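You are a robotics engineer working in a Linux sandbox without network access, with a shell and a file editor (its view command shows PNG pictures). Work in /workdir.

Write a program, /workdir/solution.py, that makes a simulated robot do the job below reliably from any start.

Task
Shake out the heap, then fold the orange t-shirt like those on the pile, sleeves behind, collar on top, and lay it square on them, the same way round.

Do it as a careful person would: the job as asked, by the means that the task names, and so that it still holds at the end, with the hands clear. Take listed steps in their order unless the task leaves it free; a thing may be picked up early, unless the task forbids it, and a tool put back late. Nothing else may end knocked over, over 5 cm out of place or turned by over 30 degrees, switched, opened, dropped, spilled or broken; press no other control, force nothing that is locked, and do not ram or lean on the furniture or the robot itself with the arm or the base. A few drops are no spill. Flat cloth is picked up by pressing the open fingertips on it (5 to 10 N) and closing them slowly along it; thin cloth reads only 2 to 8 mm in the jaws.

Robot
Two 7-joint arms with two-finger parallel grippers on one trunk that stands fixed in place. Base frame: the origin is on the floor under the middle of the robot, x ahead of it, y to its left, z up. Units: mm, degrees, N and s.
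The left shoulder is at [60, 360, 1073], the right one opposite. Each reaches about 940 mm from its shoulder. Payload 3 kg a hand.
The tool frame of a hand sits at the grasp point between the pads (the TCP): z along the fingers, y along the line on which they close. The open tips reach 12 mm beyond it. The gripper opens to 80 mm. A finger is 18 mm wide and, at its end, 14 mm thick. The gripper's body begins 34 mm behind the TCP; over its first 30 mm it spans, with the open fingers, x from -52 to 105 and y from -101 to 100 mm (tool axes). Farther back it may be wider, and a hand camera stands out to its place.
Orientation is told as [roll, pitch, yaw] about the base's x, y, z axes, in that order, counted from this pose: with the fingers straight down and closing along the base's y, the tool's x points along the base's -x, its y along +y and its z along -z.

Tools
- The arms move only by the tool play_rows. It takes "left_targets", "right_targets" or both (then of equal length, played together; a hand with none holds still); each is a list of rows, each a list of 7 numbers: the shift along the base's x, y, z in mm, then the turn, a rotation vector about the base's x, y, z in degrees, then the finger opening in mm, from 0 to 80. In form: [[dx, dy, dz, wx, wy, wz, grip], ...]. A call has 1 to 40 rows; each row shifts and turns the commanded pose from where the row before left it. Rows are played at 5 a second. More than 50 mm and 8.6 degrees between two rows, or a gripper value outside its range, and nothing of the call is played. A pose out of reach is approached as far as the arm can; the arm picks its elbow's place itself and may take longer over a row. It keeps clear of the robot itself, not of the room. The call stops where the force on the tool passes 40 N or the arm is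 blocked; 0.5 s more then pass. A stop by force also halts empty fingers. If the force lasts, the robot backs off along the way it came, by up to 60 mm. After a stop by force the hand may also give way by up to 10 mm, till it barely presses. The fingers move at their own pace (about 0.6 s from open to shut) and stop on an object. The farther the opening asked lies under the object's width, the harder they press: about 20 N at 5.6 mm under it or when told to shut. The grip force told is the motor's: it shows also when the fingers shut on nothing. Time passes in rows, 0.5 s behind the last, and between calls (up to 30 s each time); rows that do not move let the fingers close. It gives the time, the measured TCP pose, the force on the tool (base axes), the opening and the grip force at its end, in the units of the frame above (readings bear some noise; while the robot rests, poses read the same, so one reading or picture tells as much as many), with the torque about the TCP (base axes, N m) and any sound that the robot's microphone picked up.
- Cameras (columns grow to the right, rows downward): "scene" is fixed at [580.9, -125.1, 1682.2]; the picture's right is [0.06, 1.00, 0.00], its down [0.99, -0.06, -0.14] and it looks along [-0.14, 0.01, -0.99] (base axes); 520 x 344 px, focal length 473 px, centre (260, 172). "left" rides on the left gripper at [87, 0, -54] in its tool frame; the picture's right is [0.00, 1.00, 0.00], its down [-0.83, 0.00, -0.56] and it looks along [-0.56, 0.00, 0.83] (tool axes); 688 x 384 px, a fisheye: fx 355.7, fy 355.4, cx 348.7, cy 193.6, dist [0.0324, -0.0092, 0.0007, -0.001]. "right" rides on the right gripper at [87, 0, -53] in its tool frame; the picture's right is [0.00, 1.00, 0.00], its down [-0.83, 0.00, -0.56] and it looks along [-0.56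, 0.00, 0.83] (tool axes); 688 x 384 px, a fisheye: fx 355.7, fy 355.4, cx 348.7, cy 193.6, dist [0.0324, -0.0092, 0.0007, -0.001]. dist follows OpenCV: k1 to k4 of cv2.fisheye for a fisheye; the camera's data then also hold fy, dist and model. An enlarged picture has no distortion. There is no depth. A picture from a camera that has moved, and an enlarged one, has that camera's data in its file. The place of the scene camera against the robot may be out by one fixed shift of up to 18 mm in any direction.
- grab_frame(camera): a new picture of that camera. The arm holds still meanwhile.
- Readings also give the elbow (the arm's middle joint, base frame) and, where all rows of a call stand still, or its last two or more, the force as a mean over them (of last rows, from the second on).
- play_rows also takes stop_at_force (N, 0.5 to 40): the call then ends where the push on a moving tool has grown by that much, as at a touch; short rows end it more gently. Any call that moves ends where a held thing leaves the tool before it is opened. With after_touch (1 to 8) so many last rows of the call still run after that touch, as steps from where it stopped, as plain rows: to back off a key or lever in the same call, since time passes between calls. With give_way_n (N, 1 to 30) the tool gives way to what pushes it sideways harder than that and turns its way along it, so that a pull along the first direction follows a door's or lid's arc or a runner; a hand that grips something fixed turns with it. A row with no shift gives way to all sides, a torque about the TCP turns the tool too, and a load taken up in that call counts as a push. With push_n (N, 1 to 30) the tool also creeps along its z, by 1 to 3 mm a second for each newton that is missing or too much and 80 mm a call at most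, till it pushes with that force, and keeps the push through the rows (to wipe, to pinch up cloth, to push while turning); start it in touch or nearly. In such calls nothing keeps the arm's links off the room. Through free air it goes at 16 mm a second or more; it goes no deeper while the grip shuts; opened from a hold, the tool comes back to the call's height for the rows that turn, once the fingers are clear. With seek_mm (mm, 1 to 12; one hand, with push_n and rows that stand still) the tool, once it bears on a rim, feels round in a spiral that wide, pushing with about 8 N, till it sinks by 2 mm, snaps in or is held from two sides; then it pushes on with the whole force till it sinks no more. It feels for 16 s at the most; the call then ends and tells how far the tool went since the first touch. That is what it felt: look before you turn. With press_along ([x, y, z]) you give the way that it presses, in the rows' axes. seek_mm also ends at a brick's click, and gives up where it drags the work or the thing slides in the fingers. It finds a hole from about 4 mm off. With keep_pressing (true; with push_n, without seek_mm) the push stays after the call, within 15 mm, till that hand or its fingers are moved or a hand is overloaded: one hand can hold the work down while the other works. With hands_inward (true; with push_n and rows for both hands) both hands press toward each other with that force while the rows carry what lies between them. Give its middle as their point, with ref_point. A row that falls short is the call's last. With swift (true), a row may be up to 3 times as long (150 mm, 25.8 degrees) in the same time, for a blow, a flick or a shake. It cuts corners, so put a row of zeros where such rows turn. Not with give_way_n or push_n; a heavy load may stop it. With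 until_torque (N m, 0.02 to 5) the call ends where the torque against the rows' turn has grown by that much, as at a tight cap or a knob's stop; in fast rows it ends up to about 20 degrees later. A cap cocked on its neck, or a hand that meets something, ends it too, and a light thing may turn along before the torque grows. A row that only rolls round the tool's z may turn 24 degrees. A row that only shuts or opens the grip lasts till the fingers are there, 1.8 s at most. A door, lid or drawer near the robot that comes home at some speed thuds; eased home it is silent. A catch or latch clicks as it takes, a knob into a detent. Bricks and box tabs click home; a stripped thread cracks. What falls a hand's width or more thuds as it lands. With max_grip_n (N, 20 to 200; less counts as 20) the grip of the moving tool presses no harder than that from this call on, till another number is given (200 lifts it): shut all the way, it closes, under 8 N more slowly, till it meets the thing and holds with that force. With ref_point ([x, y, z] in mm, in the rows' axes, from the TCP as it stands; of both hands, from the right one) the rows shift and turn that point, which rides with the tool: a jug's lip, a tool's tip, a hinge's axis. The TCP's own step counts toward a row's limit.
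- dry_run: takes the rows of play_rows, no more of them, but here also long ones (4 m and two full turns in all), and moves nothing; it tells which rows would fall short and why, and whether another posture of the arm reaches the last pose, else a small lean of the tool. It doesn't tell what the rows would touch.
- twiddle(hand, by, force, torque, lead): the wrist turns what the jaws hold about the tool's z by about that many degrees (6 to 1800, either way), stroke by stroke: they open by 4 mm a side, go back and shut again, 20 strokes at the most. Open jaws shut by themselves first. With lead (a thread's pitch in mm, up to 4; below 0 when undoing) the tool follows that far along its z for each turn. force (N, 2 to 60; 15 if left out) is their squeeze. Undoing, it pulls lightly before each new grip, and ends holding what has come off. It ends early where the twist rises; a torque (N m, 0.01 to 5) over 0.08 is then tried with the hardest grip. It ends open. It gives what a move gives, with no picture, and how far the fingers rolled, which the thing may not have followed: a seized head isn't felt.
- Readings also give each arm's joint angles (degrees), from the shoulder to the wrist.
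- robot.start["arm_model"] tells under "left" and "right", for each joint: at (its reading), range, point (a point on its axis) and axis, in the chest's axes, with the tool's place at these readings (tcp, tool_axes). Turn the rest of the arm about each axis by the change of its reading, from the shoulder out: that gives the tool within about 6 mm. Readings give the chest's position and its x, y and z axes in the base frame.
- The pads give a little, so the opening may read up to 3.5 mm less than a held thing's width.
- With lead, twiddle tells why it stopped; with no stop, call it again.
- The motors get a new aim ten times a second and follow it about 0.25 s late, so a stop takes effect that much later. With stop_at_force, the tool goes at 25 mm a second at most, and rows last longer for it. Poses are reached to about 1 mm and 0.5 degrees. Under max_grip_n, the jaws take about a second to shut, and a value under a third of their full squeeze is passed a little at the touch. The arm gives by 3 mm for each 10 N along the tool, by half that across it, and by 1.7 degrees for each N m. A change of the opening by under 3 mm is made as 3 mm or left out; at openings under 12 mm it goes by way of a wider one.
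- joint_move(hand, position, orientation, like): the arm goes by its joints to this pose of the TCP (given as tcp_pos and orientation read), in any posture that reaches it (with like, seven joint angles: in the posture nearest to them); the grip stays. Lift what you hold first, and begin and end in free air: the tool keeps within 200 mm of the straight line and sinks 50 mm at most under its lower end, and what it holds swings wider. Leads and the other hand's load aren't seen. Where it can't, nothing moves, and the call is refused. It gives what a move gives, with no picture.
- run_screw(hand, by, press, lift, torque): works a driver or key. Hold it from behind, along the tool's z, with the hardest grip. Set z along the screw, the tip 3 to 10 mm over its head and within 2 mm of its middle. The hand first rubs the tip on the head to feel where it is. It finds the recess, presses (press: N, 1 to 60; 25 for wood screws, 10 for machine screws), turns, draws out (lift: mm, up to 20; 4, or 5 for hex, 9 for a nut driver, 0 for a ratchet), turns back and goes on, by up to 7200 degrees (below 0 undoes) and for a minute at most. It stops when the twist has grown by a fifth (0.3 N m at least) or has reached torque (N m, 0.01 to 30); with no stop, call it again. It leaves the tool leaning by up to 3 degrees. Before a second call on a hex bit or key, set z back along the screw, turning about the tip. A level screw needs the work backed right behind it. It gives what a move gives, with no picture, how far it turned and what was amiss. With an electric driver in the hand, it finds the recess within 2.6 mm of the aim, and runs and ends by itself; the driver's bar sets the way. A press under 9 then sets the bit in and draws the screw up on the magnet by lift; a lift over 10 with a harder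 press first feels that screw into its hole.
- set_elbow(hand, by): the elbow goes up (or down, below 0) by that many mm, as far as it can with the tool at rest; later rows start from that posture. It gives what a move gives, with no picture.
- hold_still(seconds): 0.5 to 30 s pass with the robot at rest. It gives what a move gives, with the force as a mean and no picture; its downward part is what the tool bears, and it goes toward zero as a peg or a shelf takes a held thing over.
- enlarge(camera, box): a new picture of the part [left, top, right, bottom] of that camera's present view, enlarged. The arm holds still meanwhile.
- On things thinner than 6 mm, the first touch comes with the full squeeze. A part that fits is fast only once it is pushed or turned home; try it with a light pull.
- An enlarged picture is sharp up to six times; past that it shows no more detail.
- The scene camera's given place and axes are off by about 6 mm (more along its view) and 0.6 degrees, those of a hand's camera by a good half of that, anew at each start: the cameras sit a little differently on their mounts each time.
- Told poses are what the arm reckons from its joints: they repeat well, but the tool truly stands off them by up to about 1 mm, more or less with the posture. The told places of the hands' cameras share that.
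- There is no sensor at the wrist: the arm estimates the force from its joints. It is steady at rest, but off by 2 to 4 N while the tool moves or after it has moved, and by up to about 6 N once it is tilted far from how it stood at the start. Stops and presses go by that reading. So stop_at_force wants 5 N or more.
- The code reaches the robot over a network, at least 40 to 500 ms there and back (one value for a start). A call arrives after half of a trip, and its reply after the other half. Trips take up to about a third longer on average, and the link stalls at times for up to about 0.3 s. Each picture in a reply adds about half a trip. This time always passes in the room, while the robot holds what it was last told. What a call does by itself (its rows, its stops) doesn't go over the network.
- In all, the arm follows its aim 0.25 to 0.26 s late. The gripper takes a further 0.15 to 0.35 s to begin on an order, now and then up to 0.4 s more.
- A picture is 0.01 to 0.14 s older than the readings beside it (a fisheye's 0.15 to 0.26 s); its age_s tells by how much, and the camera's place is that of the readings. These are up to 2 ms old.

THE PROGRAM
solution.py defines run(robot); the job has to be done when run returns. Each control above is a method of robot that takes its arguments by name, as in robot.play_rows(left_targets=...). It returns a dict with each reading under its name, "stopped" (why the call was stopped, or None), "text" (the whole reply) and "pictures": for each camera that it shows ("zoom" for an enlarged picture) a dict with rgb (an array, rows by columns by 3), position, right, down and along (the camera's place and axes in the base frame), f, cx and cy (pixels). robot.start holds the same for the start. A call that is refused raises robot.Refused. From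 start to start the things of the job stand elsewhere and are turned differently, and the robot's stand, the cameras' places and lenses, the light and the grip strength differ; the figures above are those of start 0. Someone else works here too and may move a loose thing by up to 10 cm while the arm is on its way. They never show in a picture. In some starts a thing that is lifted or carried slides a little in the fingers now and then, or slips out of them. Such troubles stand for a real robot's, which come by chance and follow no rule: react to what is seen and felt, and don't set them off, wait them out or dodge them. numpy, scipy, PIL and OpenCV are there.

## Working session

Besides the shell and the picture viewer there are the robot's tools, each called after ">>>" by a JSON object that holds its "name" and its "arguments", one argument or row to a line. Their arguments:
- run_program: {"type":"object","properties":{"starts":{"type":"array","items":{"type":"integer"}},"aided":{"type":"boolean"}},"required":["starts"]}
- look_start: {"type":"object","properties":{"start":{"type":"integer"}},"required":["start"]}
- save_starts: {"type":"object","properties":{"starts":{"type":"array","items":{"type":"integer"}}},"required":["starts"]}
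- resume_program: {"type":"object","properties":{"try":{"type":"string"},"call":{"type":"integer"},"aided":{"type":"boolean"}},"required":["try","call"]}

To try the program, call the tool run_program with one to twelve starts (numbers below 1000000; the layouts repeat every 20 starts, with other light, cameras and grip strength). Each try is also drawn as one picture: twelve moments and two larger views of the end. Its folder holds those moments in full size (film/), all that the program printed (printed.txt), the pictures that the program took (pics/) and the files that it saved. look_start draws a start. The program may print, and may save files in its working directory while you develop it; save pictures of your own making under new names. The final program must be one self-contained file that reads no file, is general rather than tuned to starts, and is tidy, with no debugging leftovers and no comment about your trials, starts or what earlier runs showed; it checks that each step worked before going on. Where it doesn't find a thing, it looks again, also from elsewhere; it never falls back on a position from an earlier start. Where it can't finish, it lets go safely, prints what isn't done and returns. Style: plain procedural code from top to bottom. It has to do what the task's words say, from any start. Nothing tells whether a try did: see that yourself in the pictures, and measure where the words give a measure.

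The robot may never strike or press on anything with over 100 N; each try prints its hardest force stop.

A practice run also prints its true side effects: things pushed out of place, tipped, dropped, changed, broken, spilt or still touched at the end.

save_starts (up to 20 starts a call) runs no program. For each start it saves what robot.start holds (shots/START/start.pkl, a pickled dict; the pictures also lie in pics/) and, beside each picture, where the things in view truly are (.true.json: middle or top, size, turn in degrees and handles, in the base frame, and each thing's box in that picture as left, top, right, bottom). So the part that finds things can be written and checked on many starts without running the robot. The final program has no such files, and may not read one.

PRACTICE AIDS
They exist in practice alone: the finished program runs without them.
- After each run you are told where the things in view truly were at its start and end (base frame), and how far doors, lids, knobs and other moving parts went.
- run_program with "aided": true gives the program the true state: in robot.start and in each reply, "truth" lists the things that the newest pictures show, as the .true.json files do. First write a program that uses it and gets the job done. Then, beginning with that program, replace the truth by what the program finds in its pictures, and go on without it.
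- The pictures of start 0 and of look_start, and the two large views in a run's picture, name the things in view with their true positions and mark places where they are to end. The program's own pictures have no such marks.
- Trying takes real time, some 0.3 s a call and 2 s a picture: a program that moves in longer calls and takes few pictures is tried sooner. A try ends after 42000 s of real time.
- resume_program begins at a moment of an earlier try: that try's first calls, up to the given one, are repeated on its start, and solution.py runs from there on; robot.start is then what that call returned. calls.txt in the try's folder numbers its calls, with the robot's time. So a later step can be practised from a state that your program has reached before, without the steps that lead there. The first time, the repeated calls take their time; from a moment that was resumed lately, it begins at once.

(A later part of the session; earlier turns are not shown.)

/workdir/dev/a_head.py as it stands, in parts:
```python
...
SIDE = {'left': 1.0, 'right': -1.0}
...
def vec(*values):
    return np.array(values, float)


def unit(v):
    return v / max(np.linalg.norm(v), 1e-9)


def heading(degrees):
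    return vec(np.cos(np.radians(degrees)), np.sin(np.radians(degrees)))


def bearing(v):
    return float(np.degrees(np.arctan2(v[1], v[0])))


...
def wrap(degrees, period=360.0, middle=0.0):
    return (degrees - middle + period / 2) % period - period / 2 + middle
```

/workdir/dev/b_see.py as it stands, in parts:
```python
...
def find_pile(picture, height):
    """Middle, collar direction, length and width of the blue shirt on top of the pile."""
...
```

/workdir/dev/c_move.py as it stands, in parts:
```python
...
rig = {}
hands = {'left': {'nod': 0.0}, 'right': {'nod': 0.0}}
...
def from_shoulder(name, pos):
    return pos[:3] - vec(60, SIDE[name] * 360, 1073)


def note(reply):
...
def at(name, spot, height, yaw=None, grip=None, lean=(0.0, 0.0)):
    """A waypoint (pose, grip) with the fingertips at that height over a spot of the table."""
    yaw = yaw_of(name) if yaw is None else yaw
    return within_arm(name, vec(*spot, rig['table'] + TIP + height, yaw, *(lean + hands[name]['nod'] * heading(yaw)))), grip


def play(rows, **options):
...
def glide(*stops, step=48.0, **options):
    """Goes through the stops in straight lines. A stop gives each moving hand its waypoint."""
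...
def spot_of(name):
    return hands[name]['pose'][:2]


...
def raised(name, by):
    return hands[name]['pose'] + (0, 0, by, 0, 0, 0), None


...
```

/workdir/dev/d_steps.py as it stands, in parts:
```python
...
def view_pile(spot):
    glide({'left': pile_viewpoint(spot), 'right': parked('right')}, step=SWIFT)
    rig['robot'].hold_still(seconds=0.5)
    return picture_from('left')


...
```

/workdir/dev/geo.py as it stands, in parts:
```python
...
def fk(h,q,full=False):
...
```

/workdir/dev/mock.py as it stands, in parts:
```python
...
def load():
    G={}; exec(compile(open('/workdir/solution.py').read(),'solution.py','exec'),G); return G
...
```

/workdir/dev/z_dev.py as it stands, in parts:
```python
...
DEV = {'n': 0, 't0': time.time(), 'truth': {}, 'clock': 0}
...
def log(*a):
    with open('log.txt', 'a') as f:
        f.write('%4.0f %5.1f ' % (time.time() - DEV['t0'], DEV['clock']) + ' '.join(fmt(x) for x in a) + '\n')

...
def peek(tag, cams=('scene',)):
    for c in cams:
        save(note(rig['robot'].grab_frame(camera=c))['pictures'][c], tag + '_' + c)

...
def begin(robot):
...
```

View /tmp/m.png

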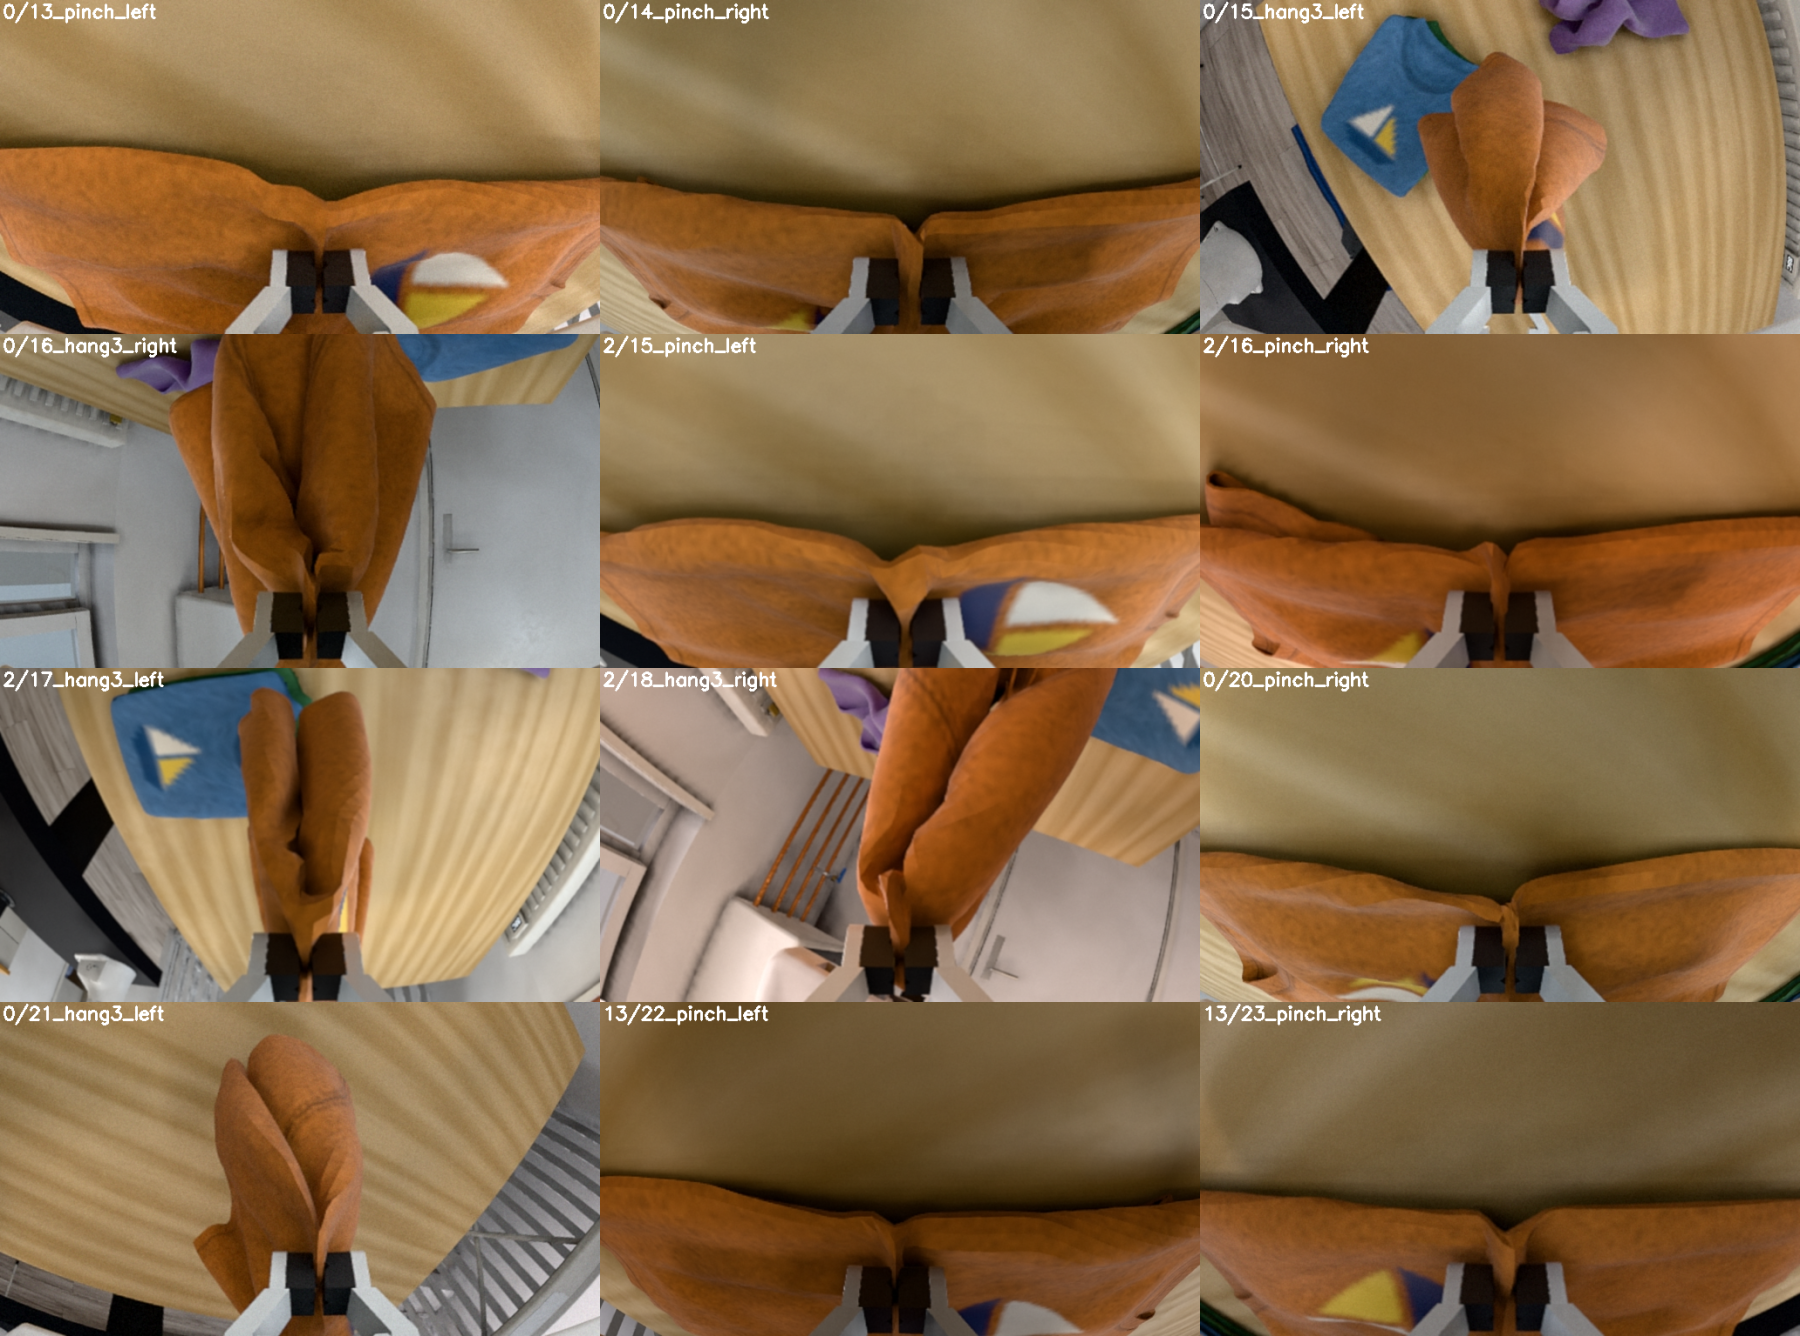

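```bash
cd /workdir; cat dev/geo.py; cat dev/mock.py; cat dev/m8.py; python3 - <<'E'
import pickle,numpy as np
s=pickle.load(open('shots/0/start.pkl','rb'))
m=s['arm_model']
for n in m:
    print(n,{k:(v if k!='joints' else None) for k,v in m[n].items()} if isinstance(m[n],dict) else None)
    for j in (m[n]['joints'] if 'joints' in m[n] else []): print(j)
E
```

```text
import numpy as np, cv2, pickle, json
from scipy.spatial.transform import Rotation as Rot
R0=np.diag([-1.,1,-1])
def ori(roll=0,pitch=0,yaw=0): return Rot.from_euler('xyz',[roll,pitch,yaw],degrees=True).as_matrix()@R0
def project(p,P):
    d=np.asarray(P,float)-np.asarray(p['position'])
    x,y,z=d@np.asarray(p['right']),d@np.asarray(p['down']),d@np.asarray(p['along'])
    if p.get('model')=='fisheye':
        r=np.hypot(x,y)+1e-9; t=np.arctan2(r,z); k=p['dist']
        s=t*(1+k[0]*t**2+k[1]*t**4+k[2]*t**6+k[3]*t**8)/r
        s=np.where(t<1.3,s,1e3)
    else: s=1/np.maximum(z,1e-6)
    return np.stack([p['cx']+p['f']*x*s,p['cy']+p.get('fy',p['f'])*y*s],-1)
def ortho(p,z=741,x0=200,x1=1200,y0=-700,y1=900,res=1.0):
    # picture: up = +x, left = +y
    xs=np.arange(x1,x0,-res); ys=np.arange(y1,y0,-res)
    X,Y=np.meshgrid(xs,ys,indexing='ij')
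    uv=project(p,np.stack([X,Y,np.full_like(X,z)],-1)).astype(np.float32)
    return cv2.remap(p['rgb'],uv[...,0],uv[...,1],cv2.INTER_LINEAR)
def load(f):
    p=json.load(open(f[:-4]+'.json')); p['rgb']=cv2.imread(f)[...,::-1].copy(); return p
_s=pickle.load(open('/workdir/shots/0/start.pkl','rb')); AM=_s['arm_model']; CH=np.array([0,0,1073.])
def fk(h,q,full=False):
    m=AM[h]; R=np.eye(3); t=np.zeros(3); pts=[];axs=[]
    for i in range(7):
        a=R@np.array(m['axis'][i]); a/=np.linalg.norm(a); p=R@np.array(m['point'][i])+t
        pts.append(p+CH);axs.append(a)
        Q=Rot.from_rotvec(a*np.radians(q[i]-m['at'][i])).as_matrix()
        R=Q@R; t=Q@(t-p)+p
    P=R@np.array(m['tcp'])+t+CH; T=R@np.array(m['tool_axes']).T
    return (P,T,np.array(pts),np.array(axs)) if full else (P,T)
def ik(h,P,T,q=None,it=60):
    m=AM[h]; q=np.array(m['at'] if q is None else q,float); lo,hi=np.array(m['range']).T
    for _ in range(it):
        p,t,pts,axs=fk(h,q,True)
        e=np.r_[(P-p)/300,Rot.from_matrix(T@t.T).as_rotvec()]
        if np.linalg.norm(e)<1e-3: break
        J=np.vstack([np.cross(axs,p-pts).T/300,axs.T])
        w=np.ones(7)
        for _ in range(2):
            Jw=J*w; dq=np.degrees(w*(Jw.T@np.linalg.solve(Jw@Jw.T+1e-3*np.eye(6),e)))
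            w=np.where(((q>=hi-1)&(dq>0))|((q<=lo+1)&(dq<0)),0,w)
        if _==0 or True:
            N=np.eye(7)-np.linalg.pinv(J,1e-3)@J; dq=dq+(N@np.array([0,0,-0.15*q[2],0,0,0,0]) if np.linalg.norm(e)>0.02 else 0)
        dq*=min(1,15/np.abs(dq).max())
        q=np.clip(q+dq,lo+1,hi-1)
    return q,np.linalg.norm(e[:3])*300,np.degrees(np.linalg.norm(e[3:]))
"""kinematic mock: python3 dev/mock.py variant kind"""
import sys,os; sys.path.insert(0,'/workdir/dev')
import geo, numpy as np, cv2, pickle
from scipy.spatial.transform import Rotation as Rot
from scipy.spatial.distance import cdist
def body(h,q):
    P,T,pts,ax=geo.fk(h,q,True); S=[]
    def cap(a,b,r):
        for t in np.linspace(0,1,8): S.append([*(a+t*(b-a)),r])
    cap(pts[3],pts[4],55); cap(pts[4],P-T[:,2]*207,55); cap(P-T[:,2]*260,P-T[:,2]*110,48)
    cap(P-T[:,2]*66-T[:,1]*70,P-T[:,2]*66+T[:,1]*70,34); cap(P-T[:,2]*66,P-T[:,2]*66+T[:,0]*85,28); cap(P,P-T[:,2]*40,14)
    return np.array(S)
class Refused(Exception): pass
class Robot:
    Refused=Refused
    def __init__(s,k):
        st=pickle.load(open(f'/workdir/shots/{k}/start.pkl','rb')); s.start=st; s.t=0
        s.q={h:np.array(st[h+'_joint angles'],float) for h in('left','right')}
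        s.P={};s.T={};s.g={}
        for h in s.q: s.P[h]=np.array(st[h+'_tcp_pos'],float); s.T[h]=geo.ori(*st[h+'_orientation']); s.g[h]=80
        s.floor=754.6
    def reply(s):
        r={'clock':s.t,'stopped':None,'text':'','pictures':{}}
        for h in s.q:
            r[h+'_tcp_pos']=s.P[h].copy(); r[h+'_orientation']=Rot.from_matrix(s.T[h]@geo.R0.T).as_euler('xyz',degrees=True)
            r[h+'_finger_gap']=max(s.g[h],3); r[h+'_wrist_force']=[0,0,0]; r[h+'_joint angles']=s.q[h]; r[h+'_grip_force']=0
        return r
    def play_rows(s,left_targets=None,right_targets=None,**o):
        R={h:v for h,v in(('left',left_targets),('right',right_targets)) if v}
        n=len(next(iter(R.values()))); assert n<=40 and all(len(v)==n for v in R.values())
        k=3 if o.get('swift') else 1; worst=0; near=1e9; low=1e9; lim=''
        if o.get('push_n'):
            for h in R: s.P[h]=s.P[h]+s.T[h][:,2]*min(80,(s.P[h][2]-s.floor)/-s.T[h][2,2])
        for i in range(n):
            for h in R:
                row=np.array(R[h][i]); assert np.linalg.norm(row[:3])<=50*k and np.linalg.norm(row[3:6])<=8.6*k and 0<=row[6]<=80,row
                s.P[h]=s.P[h]+row[:3]; s.T[h]=Rot.from_rotvec(row[3:6],degrees=True).as_matrix()@s.T[h]; s.g[h]=row[6]
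                s.q[h],e,a=geo.ik(h,s.P[h],s.T[h],s.q[h],30); worst=max(worst,e+3*a)
                lo,hi=np.array(geo.AM[h]['range']).T
                for j in np.where((s.q[h]<lo+4)|(s.q[h]>hi-4))[0]: lim=f'{h} J{j+1}={s.q[h][j]:.0f}'
                low=min(low,min((s.P[h]+s.T[h]@[x,y,-34])[2] for x,y in((-32,101),(32,101),(-32,-101),(32,-101),(105,30),(105,-30),(-52,0))))
            A,B=body('left',s.q['left']),body('right',s.q['right'])
            near=min(near,(cdist(A[:,:3],B[:,:3])-A[:,3:]-B[:,3]).min())
        s.t+=n*0.2+0.7
        f=sys._getframe(1); who=[]
        while f and f.f_code.co_name!='run':
            if f.f_code.co_name not in('play','glide'): who.append(f.f_code.co_name)
            f=f.f_back
        s.w=getattr(s,'w',0)+bool(worst>3 or near<18 or low<742 or lim)
        if (worst>3 or near<18 or low<742 or lim) and s.w<=6: print('  !! t=%.0f'%s.t,'<'.join(who),'miss %.0f near %.0f low %.0f'%(worst,near,low),lim,*[np.round(s.P[h]) for h in R])
        return s.reply()
    def grab_frame(s,camera):
        r=s.reply(); r['pictures']={camera:{}}; s.t+=0.4; return r
    def hold_still(s,seconds): s.t+=seconds; return s.reply()
def load():
    G={}; exec(compile(open('/workdir/solution.py').read(),'solution.py','exec'),G); return G
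def poly(G,pts):
    m=np.zeros(G['CELLS'],np.uint8); cv2.fillPoly(m,[np.int32(((np.array(pts)-G['CORNER'])/G['CELL'])[:,::-1])],1); return m>0
def rect(G,c,a,L,W):
    b=G['across'](a); return poly(G,[c+s*a*L/2+t*b*W/2 for s,t in((1,1),(1,-1),(-1,-1),(-1,1))])
from mock import *
os.makedirs('/tmp/mock',exist_ok=True); os.chdir('/tmp/mock')
PILES={0:(594,464,24),1:(597,464,-29),2:(650,445,-2),3:(632,390,32),4:(624,480,-19),5:(629,476,-18),6:(630,390,25),7:(643,456,-21),8:(625,437,27),9:(593,415,-9),10:(621,396,21),11:(563,382,-2),13:(647,392,9),17:(604,434,26),18:(624,391,11)}
def trial(k,hyp,up):
    print('== layout',k,'hyp',hyp,'up',up); open('log.txt','w')
    G=load(); R=Robot(k); vec=G['vec']; M={'pile':vec(*PILES[k][:2])}
    G['save']=lambda *a:None; G['front_is_up']=lambda *a:up or M.get('s',0)>1
    G['DEV']['truth']['folde_top']={'centre':[0,0,771],'yaw':-90}; G['DEV']['truth']['small']={}
    push=G['push_pile']
    def pp(name,face,inward,by,lean): push(name,face,inward,by,lean); M['pile']=M['pile']+by
    G['push_pile']=pp; G['find_pile']=lambda *a:(M['pile'],G['heading'](PILES[k][2]),213,177)
    def patch(p,z):
        f=sys._getframe(2); run=f
        while run.f_code.co_name!='run': run=run.f_back
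        V=run.f_locals; tag=G['DEV']['tag']
        if tag=='heap':
            if f.f_locals['name']=='right': return poly(G,[(520,-200),(700,-240),(710,-80),(560,-30)])
            e=G['spot_of']('right'); d=G['unit'](vec(470,190)-e); M['n']=M.get('n',0)+1
            return poly(G,[e,e+300*d+60*G['across'](d),e+490*d,e+300*d-60*G['across'](d)])
        if tag=='spread':
            M['s']=M.get('s',0)+1
            if M['s']>1: return G['silhouette'](vec(635,-25+(44,-44)[hyp%2],(0,180)[hyp%2],(0,180)[k//2%2],128))>0
            a,b=vec(440,215),vec(440,-255); A,C=vec(145,15),vec(-235,310)
            g=[(A,C),(C,A),(A*(-1,1),C*(-1,1)),(C*(-1,1),A*(-1,1)),(C,C*(-1,1))][hyp]
            n=-G['across'](G['unit'](g[1]-g[0])); lie=vec(0,0,G['bearing'](b-a)-G['bearing'](g[1]-g[0]),G['bearing'](n),g[0]@n)
            lie[:2]=(a+b)/2-G['on_table'](lie,(g[0]+g[1])/2); return G['silhouette'](lie)>0
        if tag=='strip': return rect(G,vec(630,-95),V['collar'],432,182)
        return rect(G,vec(665,0),vec(1,0),215,182)
    G['orange_patch']=lambda p,z:(patch(p,z),None)
    G['run'](R); print('   clock %.0f'%R.t)
    for l in open('log.txt'):
        if any(w in l for w in ('END','File','Error','drawn')): print(l.rstrip()[:110])
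for k in map(int,sys.argv[1:]): trial(k,k%4 if k%3 else (k+1)%4,k%2)
left {'at': [18.26, 14.98, 4.79, 108.7, -1.49, 56.39, 23.67], 'range': [[-164.0, 164.0], [-99.0, 99.0], [-164.0, 164.0], [6.0, 174.0], [-164.0, 164.0], [-33.0, 179.0], [-209.0, 119.0]], 'point': [[60.0, 360.0, 0.0], [60.0, 360.0, 0.0], [137.6, 334.4, 305.3], [210.8, 303.0, 284.0], [546.2, 158.0, 140.1], [546.2, 158.0, 140.1], [626.8, 122.6, 33.1]], 'axis': [[0.0, 0.0, -1.0], [0.3133, 0.9496, 0.0], [-0.2454, 0.081, -0.966], [0.3889, 0.921, -0.0216], [-0.7624, 0.3349, 0.5537], [0.4022, 0.9156, 0.0], [0.0001, -0.0001, 1.0]], 'slides': [False, False, False, False, False, False, False], 'tcp': [626.8, 122.6, -66.9], 'tool_axes': [[-1.0, 0.0008, 0.0001], [0.0008, 1.0, 0.0001], [-0.0001, 0.0001, -1.0]]}
right {'at': [-10.7, -12.67, 0.91, 141.4, 0.16, 51.32, -10.16], 'range': [[-164.0, 164.0], [-99.0, 99.0], [-164.0, 164.0], [6.0, 174.0], [-164.0, 164.0], [-33.0, 179.0], [-209.0, 119.0]], 'point': [[60.0, -360.0, 0.0], [60.0, -360.0, 0.0], [-8.1, -347.1, 308.3], [71.2, -360.8, 326.4], [417.1, -421.2, 150.5], [417.1, -421.2, 150.5], [503.7, -436.5, 43.4]], 'axis': [[0.0, 0.0, 1.0], [0.1857, 0.9826, 0.0], [-0.2156, 0.0407, 0.9756], [0.1704, 0.9854, -0.0035], [0.7683, -0.1351, -0.6257], [0.1721, 0.9851, -0.0014], [-0.0011, -0.0012, -1.0]], 'slides': [False, False, False, False, False, False, False], 'tcp': [503.6, -436.6, -56.6], 'tool_axes': [[-1.0, -0.0044, 0.0011], [-0.0044, 1.0, -0.0012], [-0.0011, -0.0012, -1.0]]}
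```

```bash
cd /workdir/dev; cat > arms.py <<'E'
"""capsule model of both arms, checked against the logged postures"""
import geo, numpy as np, re, glob
from scipy.spatial.distance import cdist
def body(h,q):
    P,T,pts,ax=geo.fk(h,q,True); S=[];N=[]
    inn=ax[5]*(-1 if h=='left' else 1)
    def cap(nm,a,b,r):
        for t in np.linspace(0,1,9): S.append([*(a+t*(b-a)),r]); N.append(nm)
    W=pts[4]; f=W-pts[3]; f/=np.linalg.norm(f); fa=ax[4]*np.sign(ax[4]@f)
    cap('upper',pts[0],pts[2],60); cap('elbow',pts[3]-ax[3]*55,pts[3]+ax[3]*55,60)
    cap('fore',W-fa*384,W-fa*220,60); cap('cover',W-fa*200+inn*60,W+inn*85,42)
    cap('wrist',W-inn*10,W+inn*80,50); cap('l6',W,P-T[:,2]*207,50); cap('l7',P-T[:,2]*240,P-T[:,2]*130,46)
    cap('hand',P-T[:,2]*66-T[:,1]*70,P-T[:,2]*66+T[:,1]*70,32); cap('cam',P-T[:,2]*66,P-T[:,2]*66+T[:,0]*80,28); cap('fing',P,P-T[:,2]*40,12)
    return np.array(S),N
def near(ql,qr):
    (A,a),(B,b)=body('left',ql),body('right',qr); D=cdist(A[:,:3],B[:,:3])-A[:,3:]-B[:,3]
    i,j=np.unravel_index(D.argmin(),D.shape); return D.min(),a[i],b[j]
def low(h,q):
    A,a=body(h,q); z=A[:,2]-A[:,3]+1e3*np.isin(a,['fing','hand','cam']); return z.min(),a[z.argmin()]
if __name__=='__main__':
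    out=[]
    for f in sorted(glob.glob('/workdir/runs/01[23]_start*/log.txt')):
        q={}
        for l in open(f):
            m=re.findall(r'([LR]) \[([^\]]*)\] miss (\d+) gap \S+ F \S+ J \[([^\]]*)\]',l)
            for h,p,miss,j in m: q[h]=np.array(j.split(','),float)
            if m and len(q)==2:
                d=near(q['L'],q['R']); lo=min(low('left',q['L']),low('right',q['R']))
                if d[0]<55 or lo[0]<790: print(f[14:25],l.split()[1],l.split()[2][:28],'miss',[x[2] for x in m],'near %.0f %s %s'%d,'low %.0f %s'%lo)
E
python3 arms.py
```

```text
012_start0/ 183.2 glide<pinch_once<pinch miss ['1', '1'] near 14 wrist l6 low 948 l7
012_start0/ 184.8 glide<pinch_once<pinch miss ['1', '0'] near 5 wrist l6 low 846 l7
012_start0/ 193.4 pinch_once<pinch<fold_in_hal miss ['8', '11'] near 6 wrist l6 low 838 l7
012_start0/ 195.1 pinch_once<pinch<fold_in_hal miss ['3', '4'] near 11 cover wrist low 857 l7
012_start0/ 199.4 glide<fold_in_half miss ['1', '0'] near 19 wrist l6 low 1013 upper
012_start0/ 204.9 glide<drape<fold_in_half miss ['58', '45'] near 14 wrist wrist low 1013 upper
012_start0/ 207.3 drape<fold_in_half miss ['1', '0'] near 14 wrist wrist low 1013 upper
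012_start0/ 211.4 glide<drape<fold_in_half miss ['1', '1'] near 16 wrist l6 low 843 l7
012_start10 238.4 glide<pinch_once<pinch miss ['1', '1'] near 12 wrist l6 low 945 l7
012_start10 239.8 glide<pinch_once<pinch miss ['2', '1'] near 21 wrist l6 low 850 l7
012_start10 248.4 pinch_once<pinch<fold_in_hal miss ['8', '10'] near 24 wrist l6 low 835 l7
012_start10 250.1 pinch_once<pinch<fold_in_hal miss ['4', '4'] near 13 wrist l6 low 850 l7
012_start10 253.9 glide<fold_in_half miss ['1', '0'] near 13 wrist l6 low 1013 upper
012_start10 257.3 glide<drape<fold_in_half miss ['27', '1'] near 33 l7 hand low 984 elbow
012_start10 258.9 drape<fold_in_half miss ['1', '0'] near 29 l7 hand low 984 elbow
012_start10 260.6 glide<drape<fold_in_half miss ['301', '292'] near 16 wrist hand low 961 elbow
012_start10 263.5 tow miss ['0'] near 55 wrist hand low 961 elbow
012_start6/ 220.8 glide<pinch_once<pinch miss ['1', '1'] near -3 l6 wrist low 949 l7
012_start6/ 222.0 glide<pinch_once<pinch miss ['1', '0'] near 6 l6 wrist low 847 l7
012_start6/ 230.0 pinch_once<pinch<fold_in_hal miss ['6', '10'] near -8 l6 wrist low 835 l7
012_start6/ 231.5 pinch_once<pinch<fold_in_hal miss ['2', '5'] near 5 l6 wrist low 853 l7
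012_start6/ 237.1 glide<fold_in_half miss ['35', '42'] near 4 wrist l6 low 1013 upper
012_start6/ 239.5 glide<drape<fold_in_half miss ['113', '75'] near 6 wrist l7 low 1013 upper
012_start6/ 240.9 drape<fold_in_half miss ['0', '0'] near 6 wrist l7 low 1013 upper
012_start6/ 242.0 glide<drape<fold_in_half miss ['299', '313'] near 6 wrist l7 low 1013 upper
012_start6/ 243.4 tow miss ['126'] near 6 wrist l7 low 1013 upper
012_start6/ 245.6 glide<tow miss ['182'] near 15 wrist l7 low 1013 upper
012_start8/ 145.9 glide<pinch_once<pinch miss ['1', '1'] near -5 wrist l6 low 945 l7
012_start8/ 147.1 glide<pinch_once<pinch miss ['1', '1'] near 1 wrist l6 low 847 l7
012_start8/ 151.0 pinch_once<pinch<fold_in_hal miss ['9', '8'] near -9 wrist l6 low 837 l7
012_start8/ 152.2 pinch_once<pinch<fold_in_hal miss ['3', '5'] near 2 wrist l6 low 851 l7
012_start8/ 158.1 glide<fold_in_half miss ['2', '0'] near 6 wrist l6 low 1013 upper
012_start8/ 160.1 glide<drape<fold_in_half miss ['107', '117'] near 31 wrist hand low 1013 upper
012_start8/ 161.5 drape<fold_in_half miss ['1', '0'] near 25 wrist hand low 1013 upper
012_start8/ 165.1 let_go miss ['44', '71'] near 32 wrist l6 low 1013 upper
013_start0/ 117.3 glide<pinch_once<pinch miss ['0', '1'] near 7 wrist l6 low 941 l7
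013_start0/ 119.5 glide<pinch_once<pinch miss ['1', '1'] near 7 wrist l6 low 848 l7
013_start0/ 123.1 pinch_once<pinch<fold_in_hal miss ['8', '7'] near 6 wrist l6 low 844 l7
013_start0/ 124.3 pinch_once<pinch<fold_in_hal miss ['5', '4'] near -4 wrist l6 low 857 l7
013_start0/ 130.3 glide<fold_in_half miss ['1', '1'] near 26 l6 wrist low 1013 upper
013_start0/ 141.1 glide<fold_in_half miss ['1', '1'] near 46 wrist l6 low 875 l7
013_start0/ 145.0 glide<let_go<fold_in_half miss ['1', '1'] near 31 wrist l6 low 1008 l7
013_start1/ 165.3 glide<pinch_once<pinch miss ['36', '1'] near 5 l6 wrist low 947 l7
013_start1/ 169.1 glide<let_go miss ['1', '2'] near 2 l6 wrist low 1013 upper
013_start13 203.1 glide<pinch_once<pinch miss ['1', '1'] near 8 l6 wrist low 945 l7
013_start13 204.5 glide<pinch_once<pinch miss ['1', '1'] near 18 l6 wrist low 847 l7
013_start13 207.5 pinch_once<pinch<fold_in_hal miss ['9', '8'] near 6 l6 wrist low 841 l7
013_start13 208.7 pinch_once<pinch<fold_in_hal miss ['5', '5'] near 15 l6 wrist low 851 l7
013_start17 187.0 glide<pinch_once<pinch miss ['46', '1'] near -5 l6 wrist low 942 l7
013_start17 189.3 glide<let_go miss ['39', '1'] near -7 l6 wrist low 1013 upper
013_start2/ 141.2 glide<pinch_once<pinch miss ['0', '0'] near -0 wrist l6 low 947 l7
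013_start2/ 142.8 glide<pinch_once<pinch miss ['1', '0'] near 7 wrist l6 low 838 l7
013_start2/ 145.7 pinch_once<pinch<fold_in_hal miss ['6', '8'] near 2 wrist l6 low 835 l7
013_start2/ 147.4 pinch_once<pinch<fold_in_hal miss ['4', '3'] near -4 wrist l6 low 856 l7
013_start2/ 152.3 glide<fold_in_half miss ['1', '1'] near 14 wrist wrist low 1013 upper
013_start2/ 161.9 glide<fold_in_half miss ['1', '1'] near 21 wrist l6 low 893 l7
013_start2/ 165.3 glide<let_go<fold_in_half miss ['1', '1'] near 37 wrist l6 low 1012 l7
013_start4/ 241.2 glide<pinch_once<pinch miss ['1', '1'] near 8 wrist wrist low 948 l7
013_start4/ 243.0 glide<pinch_once<pinch miss ['89', '66'] near 19 wrist l6 low 919 l7
013_start4/ 245.5 glide<let_go miss ['1', '1'] near 29 wrist l6 low 1013 upper
```

```bash
cd /workdir/dev; python3 - <<'E'
import pickle,numpy as np,geo,arms
np.set_printoptions(precision=0,suppress=True)
for k in range(20):
    s=pickle.load(open(f'../shots/{k}/start.pkl','rb')); print(k,np.array(s['pictures']['scene']['position']),end='; ')
print()
for q in ([-16,39,55,110,-64,92,-26],[-12,53,45,109,-76,84,-18],[-26,35,50,116,-69,82,-32],[-22,49,42,115,-80,76,-22]):
    P,T,pts,ax=geo.fk('left',q,True); A,n=arms.body('left',q)
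    print(P,'elbow',pts[3],'wrist',pts[4],'j6',np.round(ax[5],2),{k:int(min(A[i,2]-A[i,3] for i in range(len(n)) if n[i]==k)) for k in set(n)})
E
ls ../runs/013_start2/film ../runs/013_start2/pics | tail -30; cat ../runs/013_start2/printed.txt | head
```

```text
0 [ 581. -125. 1682.]; 1 [ 303. -262. 1648.]; 2 [ 462.  -90. 1689.]; 3 [ 762.  -15. 1594.]; 4 [ 662. -138. 1579.]; 5 [ 616. -311. 1612.]; 6 [ 308. -188. 1642.]; 7 [ 349. -171. 1648.]; 8 [ 611. -178. 1671.]; 9 [ 296. -256. 1599.]; 10 [ 247. -176. 1600.]; 11 [ 704.  -40. 1586.]; 12 [ 222. -212. 1623.]; 13 [ 372. -124. 1671.]; 14 [ 376. -107. 1640.]; 15 [ 312.   22. 1584.]; 16 [ 345.  -49. 1644.]; 17 [ 277. -258. 1620.]; 18 [ 494.  -96. 1708.]; 19 [ 623. -150. 1586.]; 
[573. 180. 905.] elbow [ 305.  360. 1289.] wrist [ 527.   92. 1107.] j6 [1. 0. 0.] {'cover': 1037, 'elbow': 1200, 'fore': 1179, 'l7': 950, 'hand': 918, 'upper': 1013, 'l6': 1001, 'cam': 923, 'wrist': 1031, 'fing': 892}
[574. 202. 762.] elbow [ 353.  363. 1217.] wrist [536. 120. 968.] j6 [1. 0. 0.] {'cover': 905, 'elbow': 1125, 'fore': 1068, 'l7': 809, 'hand': 775, 'upper': 1013, 'l6': 860, 'cam': 781, 'wrist': 899, 'fing': 750}
[602. 295. 885.] elbow [ 290.  402. 1301.] wrist [ 550.  204. 1084.] j6 [1. 0. 0.] {'cover': 1009, 'elbow': 1217, 'fore': 1175, 'l7': 930, 'hand': 899, 'upper': 1013, 'l6': 981, 'cam': 903, 'wrist': 1003, 'fing': 872}
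[587. 300. 755.] elbow [ 339.  413. 1234.] wrist [547. 221. 962.] j6 [1. 0. 0.] {'cover': 897, 'elbow': 1146, 'fore': 1074, 'l7': 804, 'hand': 770, 'upper': 1013, 'l6': 856, 'cam': 775, 'wrist': 890, 'fing': 743}
039_right.json
039_right.png
049_right.json
049_right.png
056_right.json
056_right.png
057_left.json
057_left.png
066_right.json
066_right.png
067_left.json
067_left.png
072_left.json
072_left.png
077_left.json
077_left.png
084_left.json
084_left.png
085_right.json
085_right.png
090_left.json
090_left.png
091_right.json
091_right.png
094_left.json
094_left.png
100_left.json
100_left.png
108_right.json
108_right.png
gave up 2 back a move was stopped: stopped in row 7 (left hand): the force on the tool passed i
```

```bash
cd /workdir; python3 - <<'E'
import re,glob,numpy as np
for f in sorted(glob.glob('runs/013_start*/log.txt')):
    o=[]
    for l in open(f):
        if 'glide<look' in l or 'glide L' in l or 'glide R' in l or 'view_pile' in l:
            m=re.findall(r'([LR]) \[([^\]]*)\] miss (\d+) gap \S+ F \S+ J \[([^\]]*)\]',l)
            o.append(' '.join(h+'('+','.join(j.split(',')[:3])+')' for h,p,mi,j in m))
    print(f[9:17],' | '.join(o))
E
grep " R \[" runs/013_start13/log.txt | sed -n 28,60p | sed -E 's/ +/ /g; s/L \[[^R]*//; s/miss.*J/J/' | cut -c1-130; grep -B2 -A3 "STOP pinch" runs/013_start13/log.txt runs/013_start1/log.txt | cut -c1-330
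```

```text
start0/l L(-3,-28,-16) R(9,11,24) | L(-32,-28,10) R(11,11,22) | L(-24,-27,3) R(12,10,20) | L(0,33,-7) R(-11,15,50) | L(-30,30,33) R(-16,-27,-4) | L(-26,-33,41)
start1/l L(-3,-28,-16) R(13,11,20) | L(-24,-27,3) R(14,11,18) | L(-27,-27,6) R(5,11,29) | L(-8,33,5) R(5,12,29) | L(-8,18,4) R(-18,-27,-2) | L(-125,73,122) R(-15,15,55)
start10/ L(0,-29,-19) R(14,11,18) | L(-38,-28,16) R(11,11,22) | L(-43,-29,21) R(-2,12,37) | L(-48,-30,25) R(-1,12,36)
start13/ L(-6,-28,-13) R(13,11,19) | L(-22,-27,1) R(14,11,18) | L(-22,-27,2) R(14,11,18) | L(-45,-30,22) R(13,11,19) | L(-45,-30,22) R(22,10,8) | L(-22,36,30) R(56,12,-33) | L(-12,44,32) R(38,-44,-50)
start17/ L(-4,-28,-15) R(12,11,21) | L(-40,-28,18) R(6,11,27) | L(-46,-30,23) R(-1,12,36) | L(-51,-31,28) R(7,11,26) | L(-23,36,32) R(26,10,4) | L(-19,22,34) R(8,-30,-26)
start18/ L(-2,-29,-18) R(11,11,22) | L(-32,-28,10) R(7,11,26) | L(-32,-28,10) R(7,11,27) | L(-68,-37,42) R(20,10,11) | L(-68,-37,42) R(20,10,11)
start2/l L(0,-29,-19) R(10,11,23) | L(-29,-28,7) R(13,11,20) | L(-29,-27,8) R(13,11,19) | L(-11,33,10) R(8,11,25) | L(-8,29,18) R(-13,-27,-7) | L(-26,38,49) R(1,-29,-20) | L(-51,-31,28) R(19,10,12)
start3/l L(-5,-28,-15) R(12,11,20) | L(-36,-28,14) R(14,11,18) | L(-30,-27,9) R(17,11,14) | L(-31,-27,9) R(16,11,16)
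start4/l L(12,-32,-30) R(13,10,19) | L(-8,-28,-12) R(-5,13,42) | L(1,-29,-20) R(-7,13,44) | L(17,38,-38) R(-94,-30,96) | L(25,24,-36) R(-64,-35,38) | L(-128,68,122) R(-104,-18,119)
start6/l L(-6,-28,-13) R(16,11,16) | L(-34,-28,12) R(0,12,35) | L(-34,-28,12) R(0,12,35) | L(-62,-34,37) R(-10,14,48) | L(-62,-34,37) R(-9,14,47)
start8/l L(0,-29,-19) R(13,11,20) | L(-28,-28,6) R(17,10,15) | L(-28,-27,6) R(17,11,15) | L(-60,-34,36) R(27,10,2) | L(-53,-31,30) R(26,10,4)
start9/l L(-2,-29,-18) R(11,11,21) | L(-27,-27,6) R(19,11,12) | L(-37,-28,15) R(4,11,30) | L(-40,-29,18) R(14,11,18) | L(-52,-31,28) R(16,11,16) | L(-61,-34,36) R(18,11,13)
1922 95.0 glide<trail_out<shake_out R [771,-422,796] J [-12,50,8,85,-9,46,0]
2235 106.9 glide<shake_out R [700,-253,1169] J [2,17,10,82,-3,82,44]
2296 109.7 shake<shake_out R [701,-252,1169] J [2,17,9,82,-3,82,44]
2403 113.7 glide<shake_out R [440,-247,760] J [10,21,4,154,-12,6,58]
2460 116.7 glide<let_go<shake_out R [441,-246,884] J [3,-4,14,157,3,27,48]
2472 119.7 glide<look R [524,-69.1,1300] J [13,11,19,69,4,111,34]
2487 124.6 glide<pinch_once<pinch R [457,-248,864] J [6,2,10,154,-1,24,-18]
2510 126.6 glide<pinch_once<pinch R [458,-247,765] J [9,21,4,151,-10,8,-10]
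2744 136.5 pinch_once<pinch<lay_flat R [458,-247,753] J [10,23,3,150,-11,7,-10] 
2770 137.5 pinch_once<pinch<lay_flat R [458,-247,771] J [9,20,5,151,-10,9,-10] 
2861 141.0 glide<lay_flat R [501,-208,1182] J [4,-18,13,121,4,77,-69]
2910 143.0 shake<lay_flat R [500,-208,1183] J [5,-18,12,121,4,76,-69]
3031 147.8 glide<lay_flat R [846,-208,764] J [7,69,8,56,-9,48,-70]
3064 149.4 glide<let_go<lay_flat R [845,-208,889] J [6,56,9,61,-9,56,-70]
3069 151.9 glide<look R [526,-70.7,1298] J [22,10,8,70,6,111,32]
3082 156.6 glide<pinch_once<pinch R [642,-211,866] J [8,26,7,116,-5,38,-75]
3093 157.9 glide<pinch_once<pinch R [645,-212,765] J [9,38,5,113,-7,29,-73]
3241 164.2 pinch_once<pinch<fold_sides R [645,-212,755] J [9,40,5,113,-8,28,-73]
3283 165.8 pinch_once<pinch<fold_sides R [644,-212,769] J [8,38,6,114,-7,29,-73]
3376 169.7 glide<fold_sides R [442,-213,1150] J [8,-28,11,134,5,73,-44]
3418 171.8 shake<fold_sides R [442,-213,1151] J [9,-28,10,134,5,73,-44]
3502 176.3 glide<fold_sides R [453,-220,764] J [47,25,-31,150,-48,-2,8]
3539 179.5 glide<let_go<fold_sides R [414,-199,890] J [54,-8,-31,160,-42,24,0]
3546 183.1 glide R [524,-69.1,1299] J [56,12,-33,69,12,112,27]
3577 195.6 glide<view_pile R [430,-500,1079] J [38,-44,-50,143,-34,73,8]
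3592 201.8 glide<fold_in_half R [766,-188,949] J [155,-64,-113,69,-51,84,-116]
3596 203.1 glide<pinch_once<pinch R [671,-134,865] J [148,-62,-114,96,-55,68,-102]
3605 204.5 glide<pinch_once<pinch R [669,-134,765] J [151,-70,-121,94,-62,61,-100]
3663 207.5 pinch_once<pinch<fold_in_half R [668,-132,757] J [152,-71,-121,94,-62,60,-100]
3685 208.7 pinch_once<pinch<fold_in_half R [667,-132,770] J [151,-70,-120,94,-62,61,-100]
3764 212.9 glide<fold_in_half R [620,-166,1060] J [125,-39,-94,110,-35,68,-55]
3810 215.5 glide<fold_in_half R [713,100,1049] J [164,-74,-94,79,-75,57,-20]
3836 217.4 glide<let_go R [713,98.8,1060] J [164,-77,-89,78,-78,61,-20]
runs/013_start13/log.txt-2487 124.6     glide<pinch_once<pinch L [715,-35.2,864] miss 1 gap 57.8 F [0,0,-2] J [8,61,38,65,-36,66,-94] R [457,-248,864] miss 1 gap 57.6 F [-1,1,-1] J [6,2,10,154,-1,24,-18]
runs/013_start13/log.txt-2510 126.6     glide<pinch_once<pinch L [716,-35.7,767] miss 2 gap 57.8 F [1,1,0] J [11,70,34,61,-39,59,-94] R [458,-247,765] miss 1 gap 57.6 F [0,0,-1] J [9,21,4,151,-10,8,-10]
runs/013_start13/log.txt:2601 130.6    STOP pinch_once<pinch<lay_flat a move was stopped: stopped in row 9 (right hand): the force on the tool passed its limit at 40 N (the readings are from after the stop); the commanded pose is now the measured one [r,[458,-247,753]] [l,[717,-35.8,755]]
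runs/013_start13/log.txt-2744 136.5     pinch_once<pinch<lay_flat R [458,-247,753] miss 0 gap 3.7 F [1,0,0] J [10,23,3,150,-11,7,-10] L [717,-35.9,755] miss 0 gap 3.8 F [1,-1,2] J [12,72,34,60,-38,58,-94]
runs/013_start13/log.txt-2770 137.5     pinch_once<pinch<lay_flat R [458,-247,771] miss 0 gap 3.7 F [0,0,-2] J [9,20,5,151,-10,9,-10] L [717,-35.3,772] miss 1 gap 3.8 F [1,1,-1] J [11,70,34,61,-38,59,-94]
runs/013_start13/log.txt-2770 137.5 PINCH side 23.0 58.0 7 [r,3.7] [l,3.8] 10.9s
--
runs/013_start1/log.txt-1942  84.2     glide<pinch_once<pinch L [694,-29.8,865] miss 1 gap 58.0 F [-1,-1,0] J [15,52,24,75,-22,58,-98] R [446,-256,865] miss 1 gap 57.6 F [1,-1,-2] J [9,0,6,156,0,24,-77]
runs/013_start1/log.txt-1954  85.7     glide<pinch_once<pinch L [695,-28.8,765] miss 1 gap 58.0 F [-1,-1,2] J [16,62,21,72,-24,51,-97] R [448,-255,765] miss 1 gap 57.6 F [1,0,-1] J [11,20,2,153,-7,7,-72]
runs/013_start1/log.txt:2056  89.9    STOP pinch_once<pinch<lay_flat a move was stopped: stopped in row 5 (right hand): the force on the tool passed its limit at 40 N (the readings are from after the stop); the commanded pose is now the measured one [r,[448,-254,752]] [l,[695,-29.4,755]]
runs/013_start1/log.txt-2222  96.0     pinch_once<pinch<lay_flat R [448,-254,752] miss 0 gap 7.0 F [0,1,0] J [12,22,2,152,-8,6,-71] L [695,-29.7,755] miss 0 gap 3.4 F [-1,-1,4] J [17,63,21,71,-24,50,-97]
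runs/013_start1/log.txt-2259  97.2     pinch_once<pinch<lay_flat R [448,-254,770] miss 1 gap 6.9 F [1,0,0] J [11,19,3,153,-7,8,-72] L [695,-29.5,773] miss 1 gap 3.4 F [0,-1,2] J [16,61,21,72,-24,51,-97]
runs/013_start1/log.txt-2259  97.2 PINCH side 23.0 58.0 7 [r,6.9] [l,3.4] 11.5s
```

```bash
cd /workdir/dev; mkdir -p old8; cp a_head.py b_see.py c_move.py d_steps.py z_dev.py e8.py old8/; cat build.sh; cat > e9.py <<'E'

def truth_pile():
    P = DEV['truth']['folde_top']; Q = DEV['truth'].get('folde', P)
    return vec(*P['centre'][:2]), P['yaw'] + 90, vec(*Q['centre'][:2]), Q['yaw'] + 90

def shove(name, side, start, goal, lean, height):
    """start, goal: (x, y, turn)"""
    def stop(share, off, up):
        x, y, turn = start + share * (goal - start)
        inward = -side * heading(turn + 90)
        way = unit(goal[:2] - start[:2])
        yaw = wrap(bearing(-inward), 360, -90 * SIDE[name]) if lean else wrap(bearing(inward), 180, -20)
        return {name: at(name, vec(x, y) - 100 * way - (off + 9 + lean / 7) * inward, up, yaw, 80.0, lean * inward)}
    glide(stop(0, 30, 150), step=48)
    glide(stop(0, 30, height), stop(0, 8, height), step=40)
    n = int(np.linalg.norm(goal[:2] - start[:2]) / 18) + 1
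    for k in range(1, n + 1):
        try:
            glide(stop(k / n, 0, height), step=12)
        except Setback as e:
            log('BLOCK', str(e)[:90]); peek('block', [name]); log('at', truth_pile())
            break
    peek('push', [name])
    glide(stop(k / n, 30, height + 3), stop(k / n, 40, 150))

def run(robot):
    begin(robot)
    v = DEV['v']
    try:
        glide({'right': (vec(600, -350, hands['right']['pose'][2], 0, 0, 0), 80.0)})
        try:
            play({'right': [[0, 0, -20, 0, 0, 0, 80]] * 22}, stop_at_force=6)
        except Setback as e:
            log('touch', hands['right']['pose'][:3], str(e))
        glide({'right': raised('right', 200)})
        home, way, long, wide = find_pile(view_pile((615, 430)), rig['table'] + 38)
        log('pile', home, bearing(way), 'truth', truth_pile())
        start = vec(*home, bearing(way))
        turn = start[2] - np.clip(start[2] - 5, 0, 25)
        goal = vec(*(home + (home[1] - (285 if turn > -10 else 350)) * 1.05 * heading((turn + start[2]) / 2 - 110)), turn)
        shove('left', 1, start, goal, 0, 10)
        pile, way, *_ = find_pile(view_pile(goal[:2]), rig['table'] + 38)
        log('drawn', goal, pile, bearing(way), 'truth', truth_pile())
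        lean, height = ((45, 10), (35, 14), (0, 10))[v % 3]
        log('back', lean, height)
        shove('left', -1, vec(*pile, bearing(way)), start, lean, height)
        view_pile(home)
        log('home', truth_pile())
        for name in hands:
            p = hands[name]['pose']
            azimuth = bearing(from_shoulder(name, p))
            r = note(robot.joint_move(hand=name, position=[640, SIDE[name] * 450, 1080], orientation=[0, 0, 0], like=[-8, 20, 0, 105, 0, 55, -8]))
            log('joint_move', name, r[name + '_joint angles'], r[name + '_tcp_pos'])
        for head in (60, -60):
            for nod in (7, 14, 20):
                for half in (70, 50):
                    for hand in hands.values(): hand['nod'] = nod
                    try:
                        glide({name: at(name, vec(615, -95) + SIDE[name] * half * heading(head + 90), 110, head - SIDE[name] * 90, 60.0) for name in hands})
                    except Setback as e:
                        pass
                    log('side', head, nod, half, 'apart', np.linalg.norm(spot_of('left') - spot_of('right')))
            for hand in hands.values(): hand['nod'] = 0
            glide({name: at(name, vec(615, -95) + SIDE[name] * 150 * heading(head / 2 + 90), 200, head / 2 - SIDE[name] * 90, 60.0) for name in hands})
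            glide({name: at(name, vec(615, -95) + SIDE[name] * 150 * heading(90), 200, - SIDE[name] * 90, 60.0) for name in hands})
        print('done', v)
    except Exception as e:
        log('END', traceback.format_exc()[-600:])
        print('gave up', v, str(e)[:80])
E
sh build.sh e9.py; wc -l ../solution.py
```

```text
cd /workdir/dev; cat a_head.py b_see.py c_move.py d_steps.py z_dev.py $1 > ../solution.py
769 ../solution.py
```

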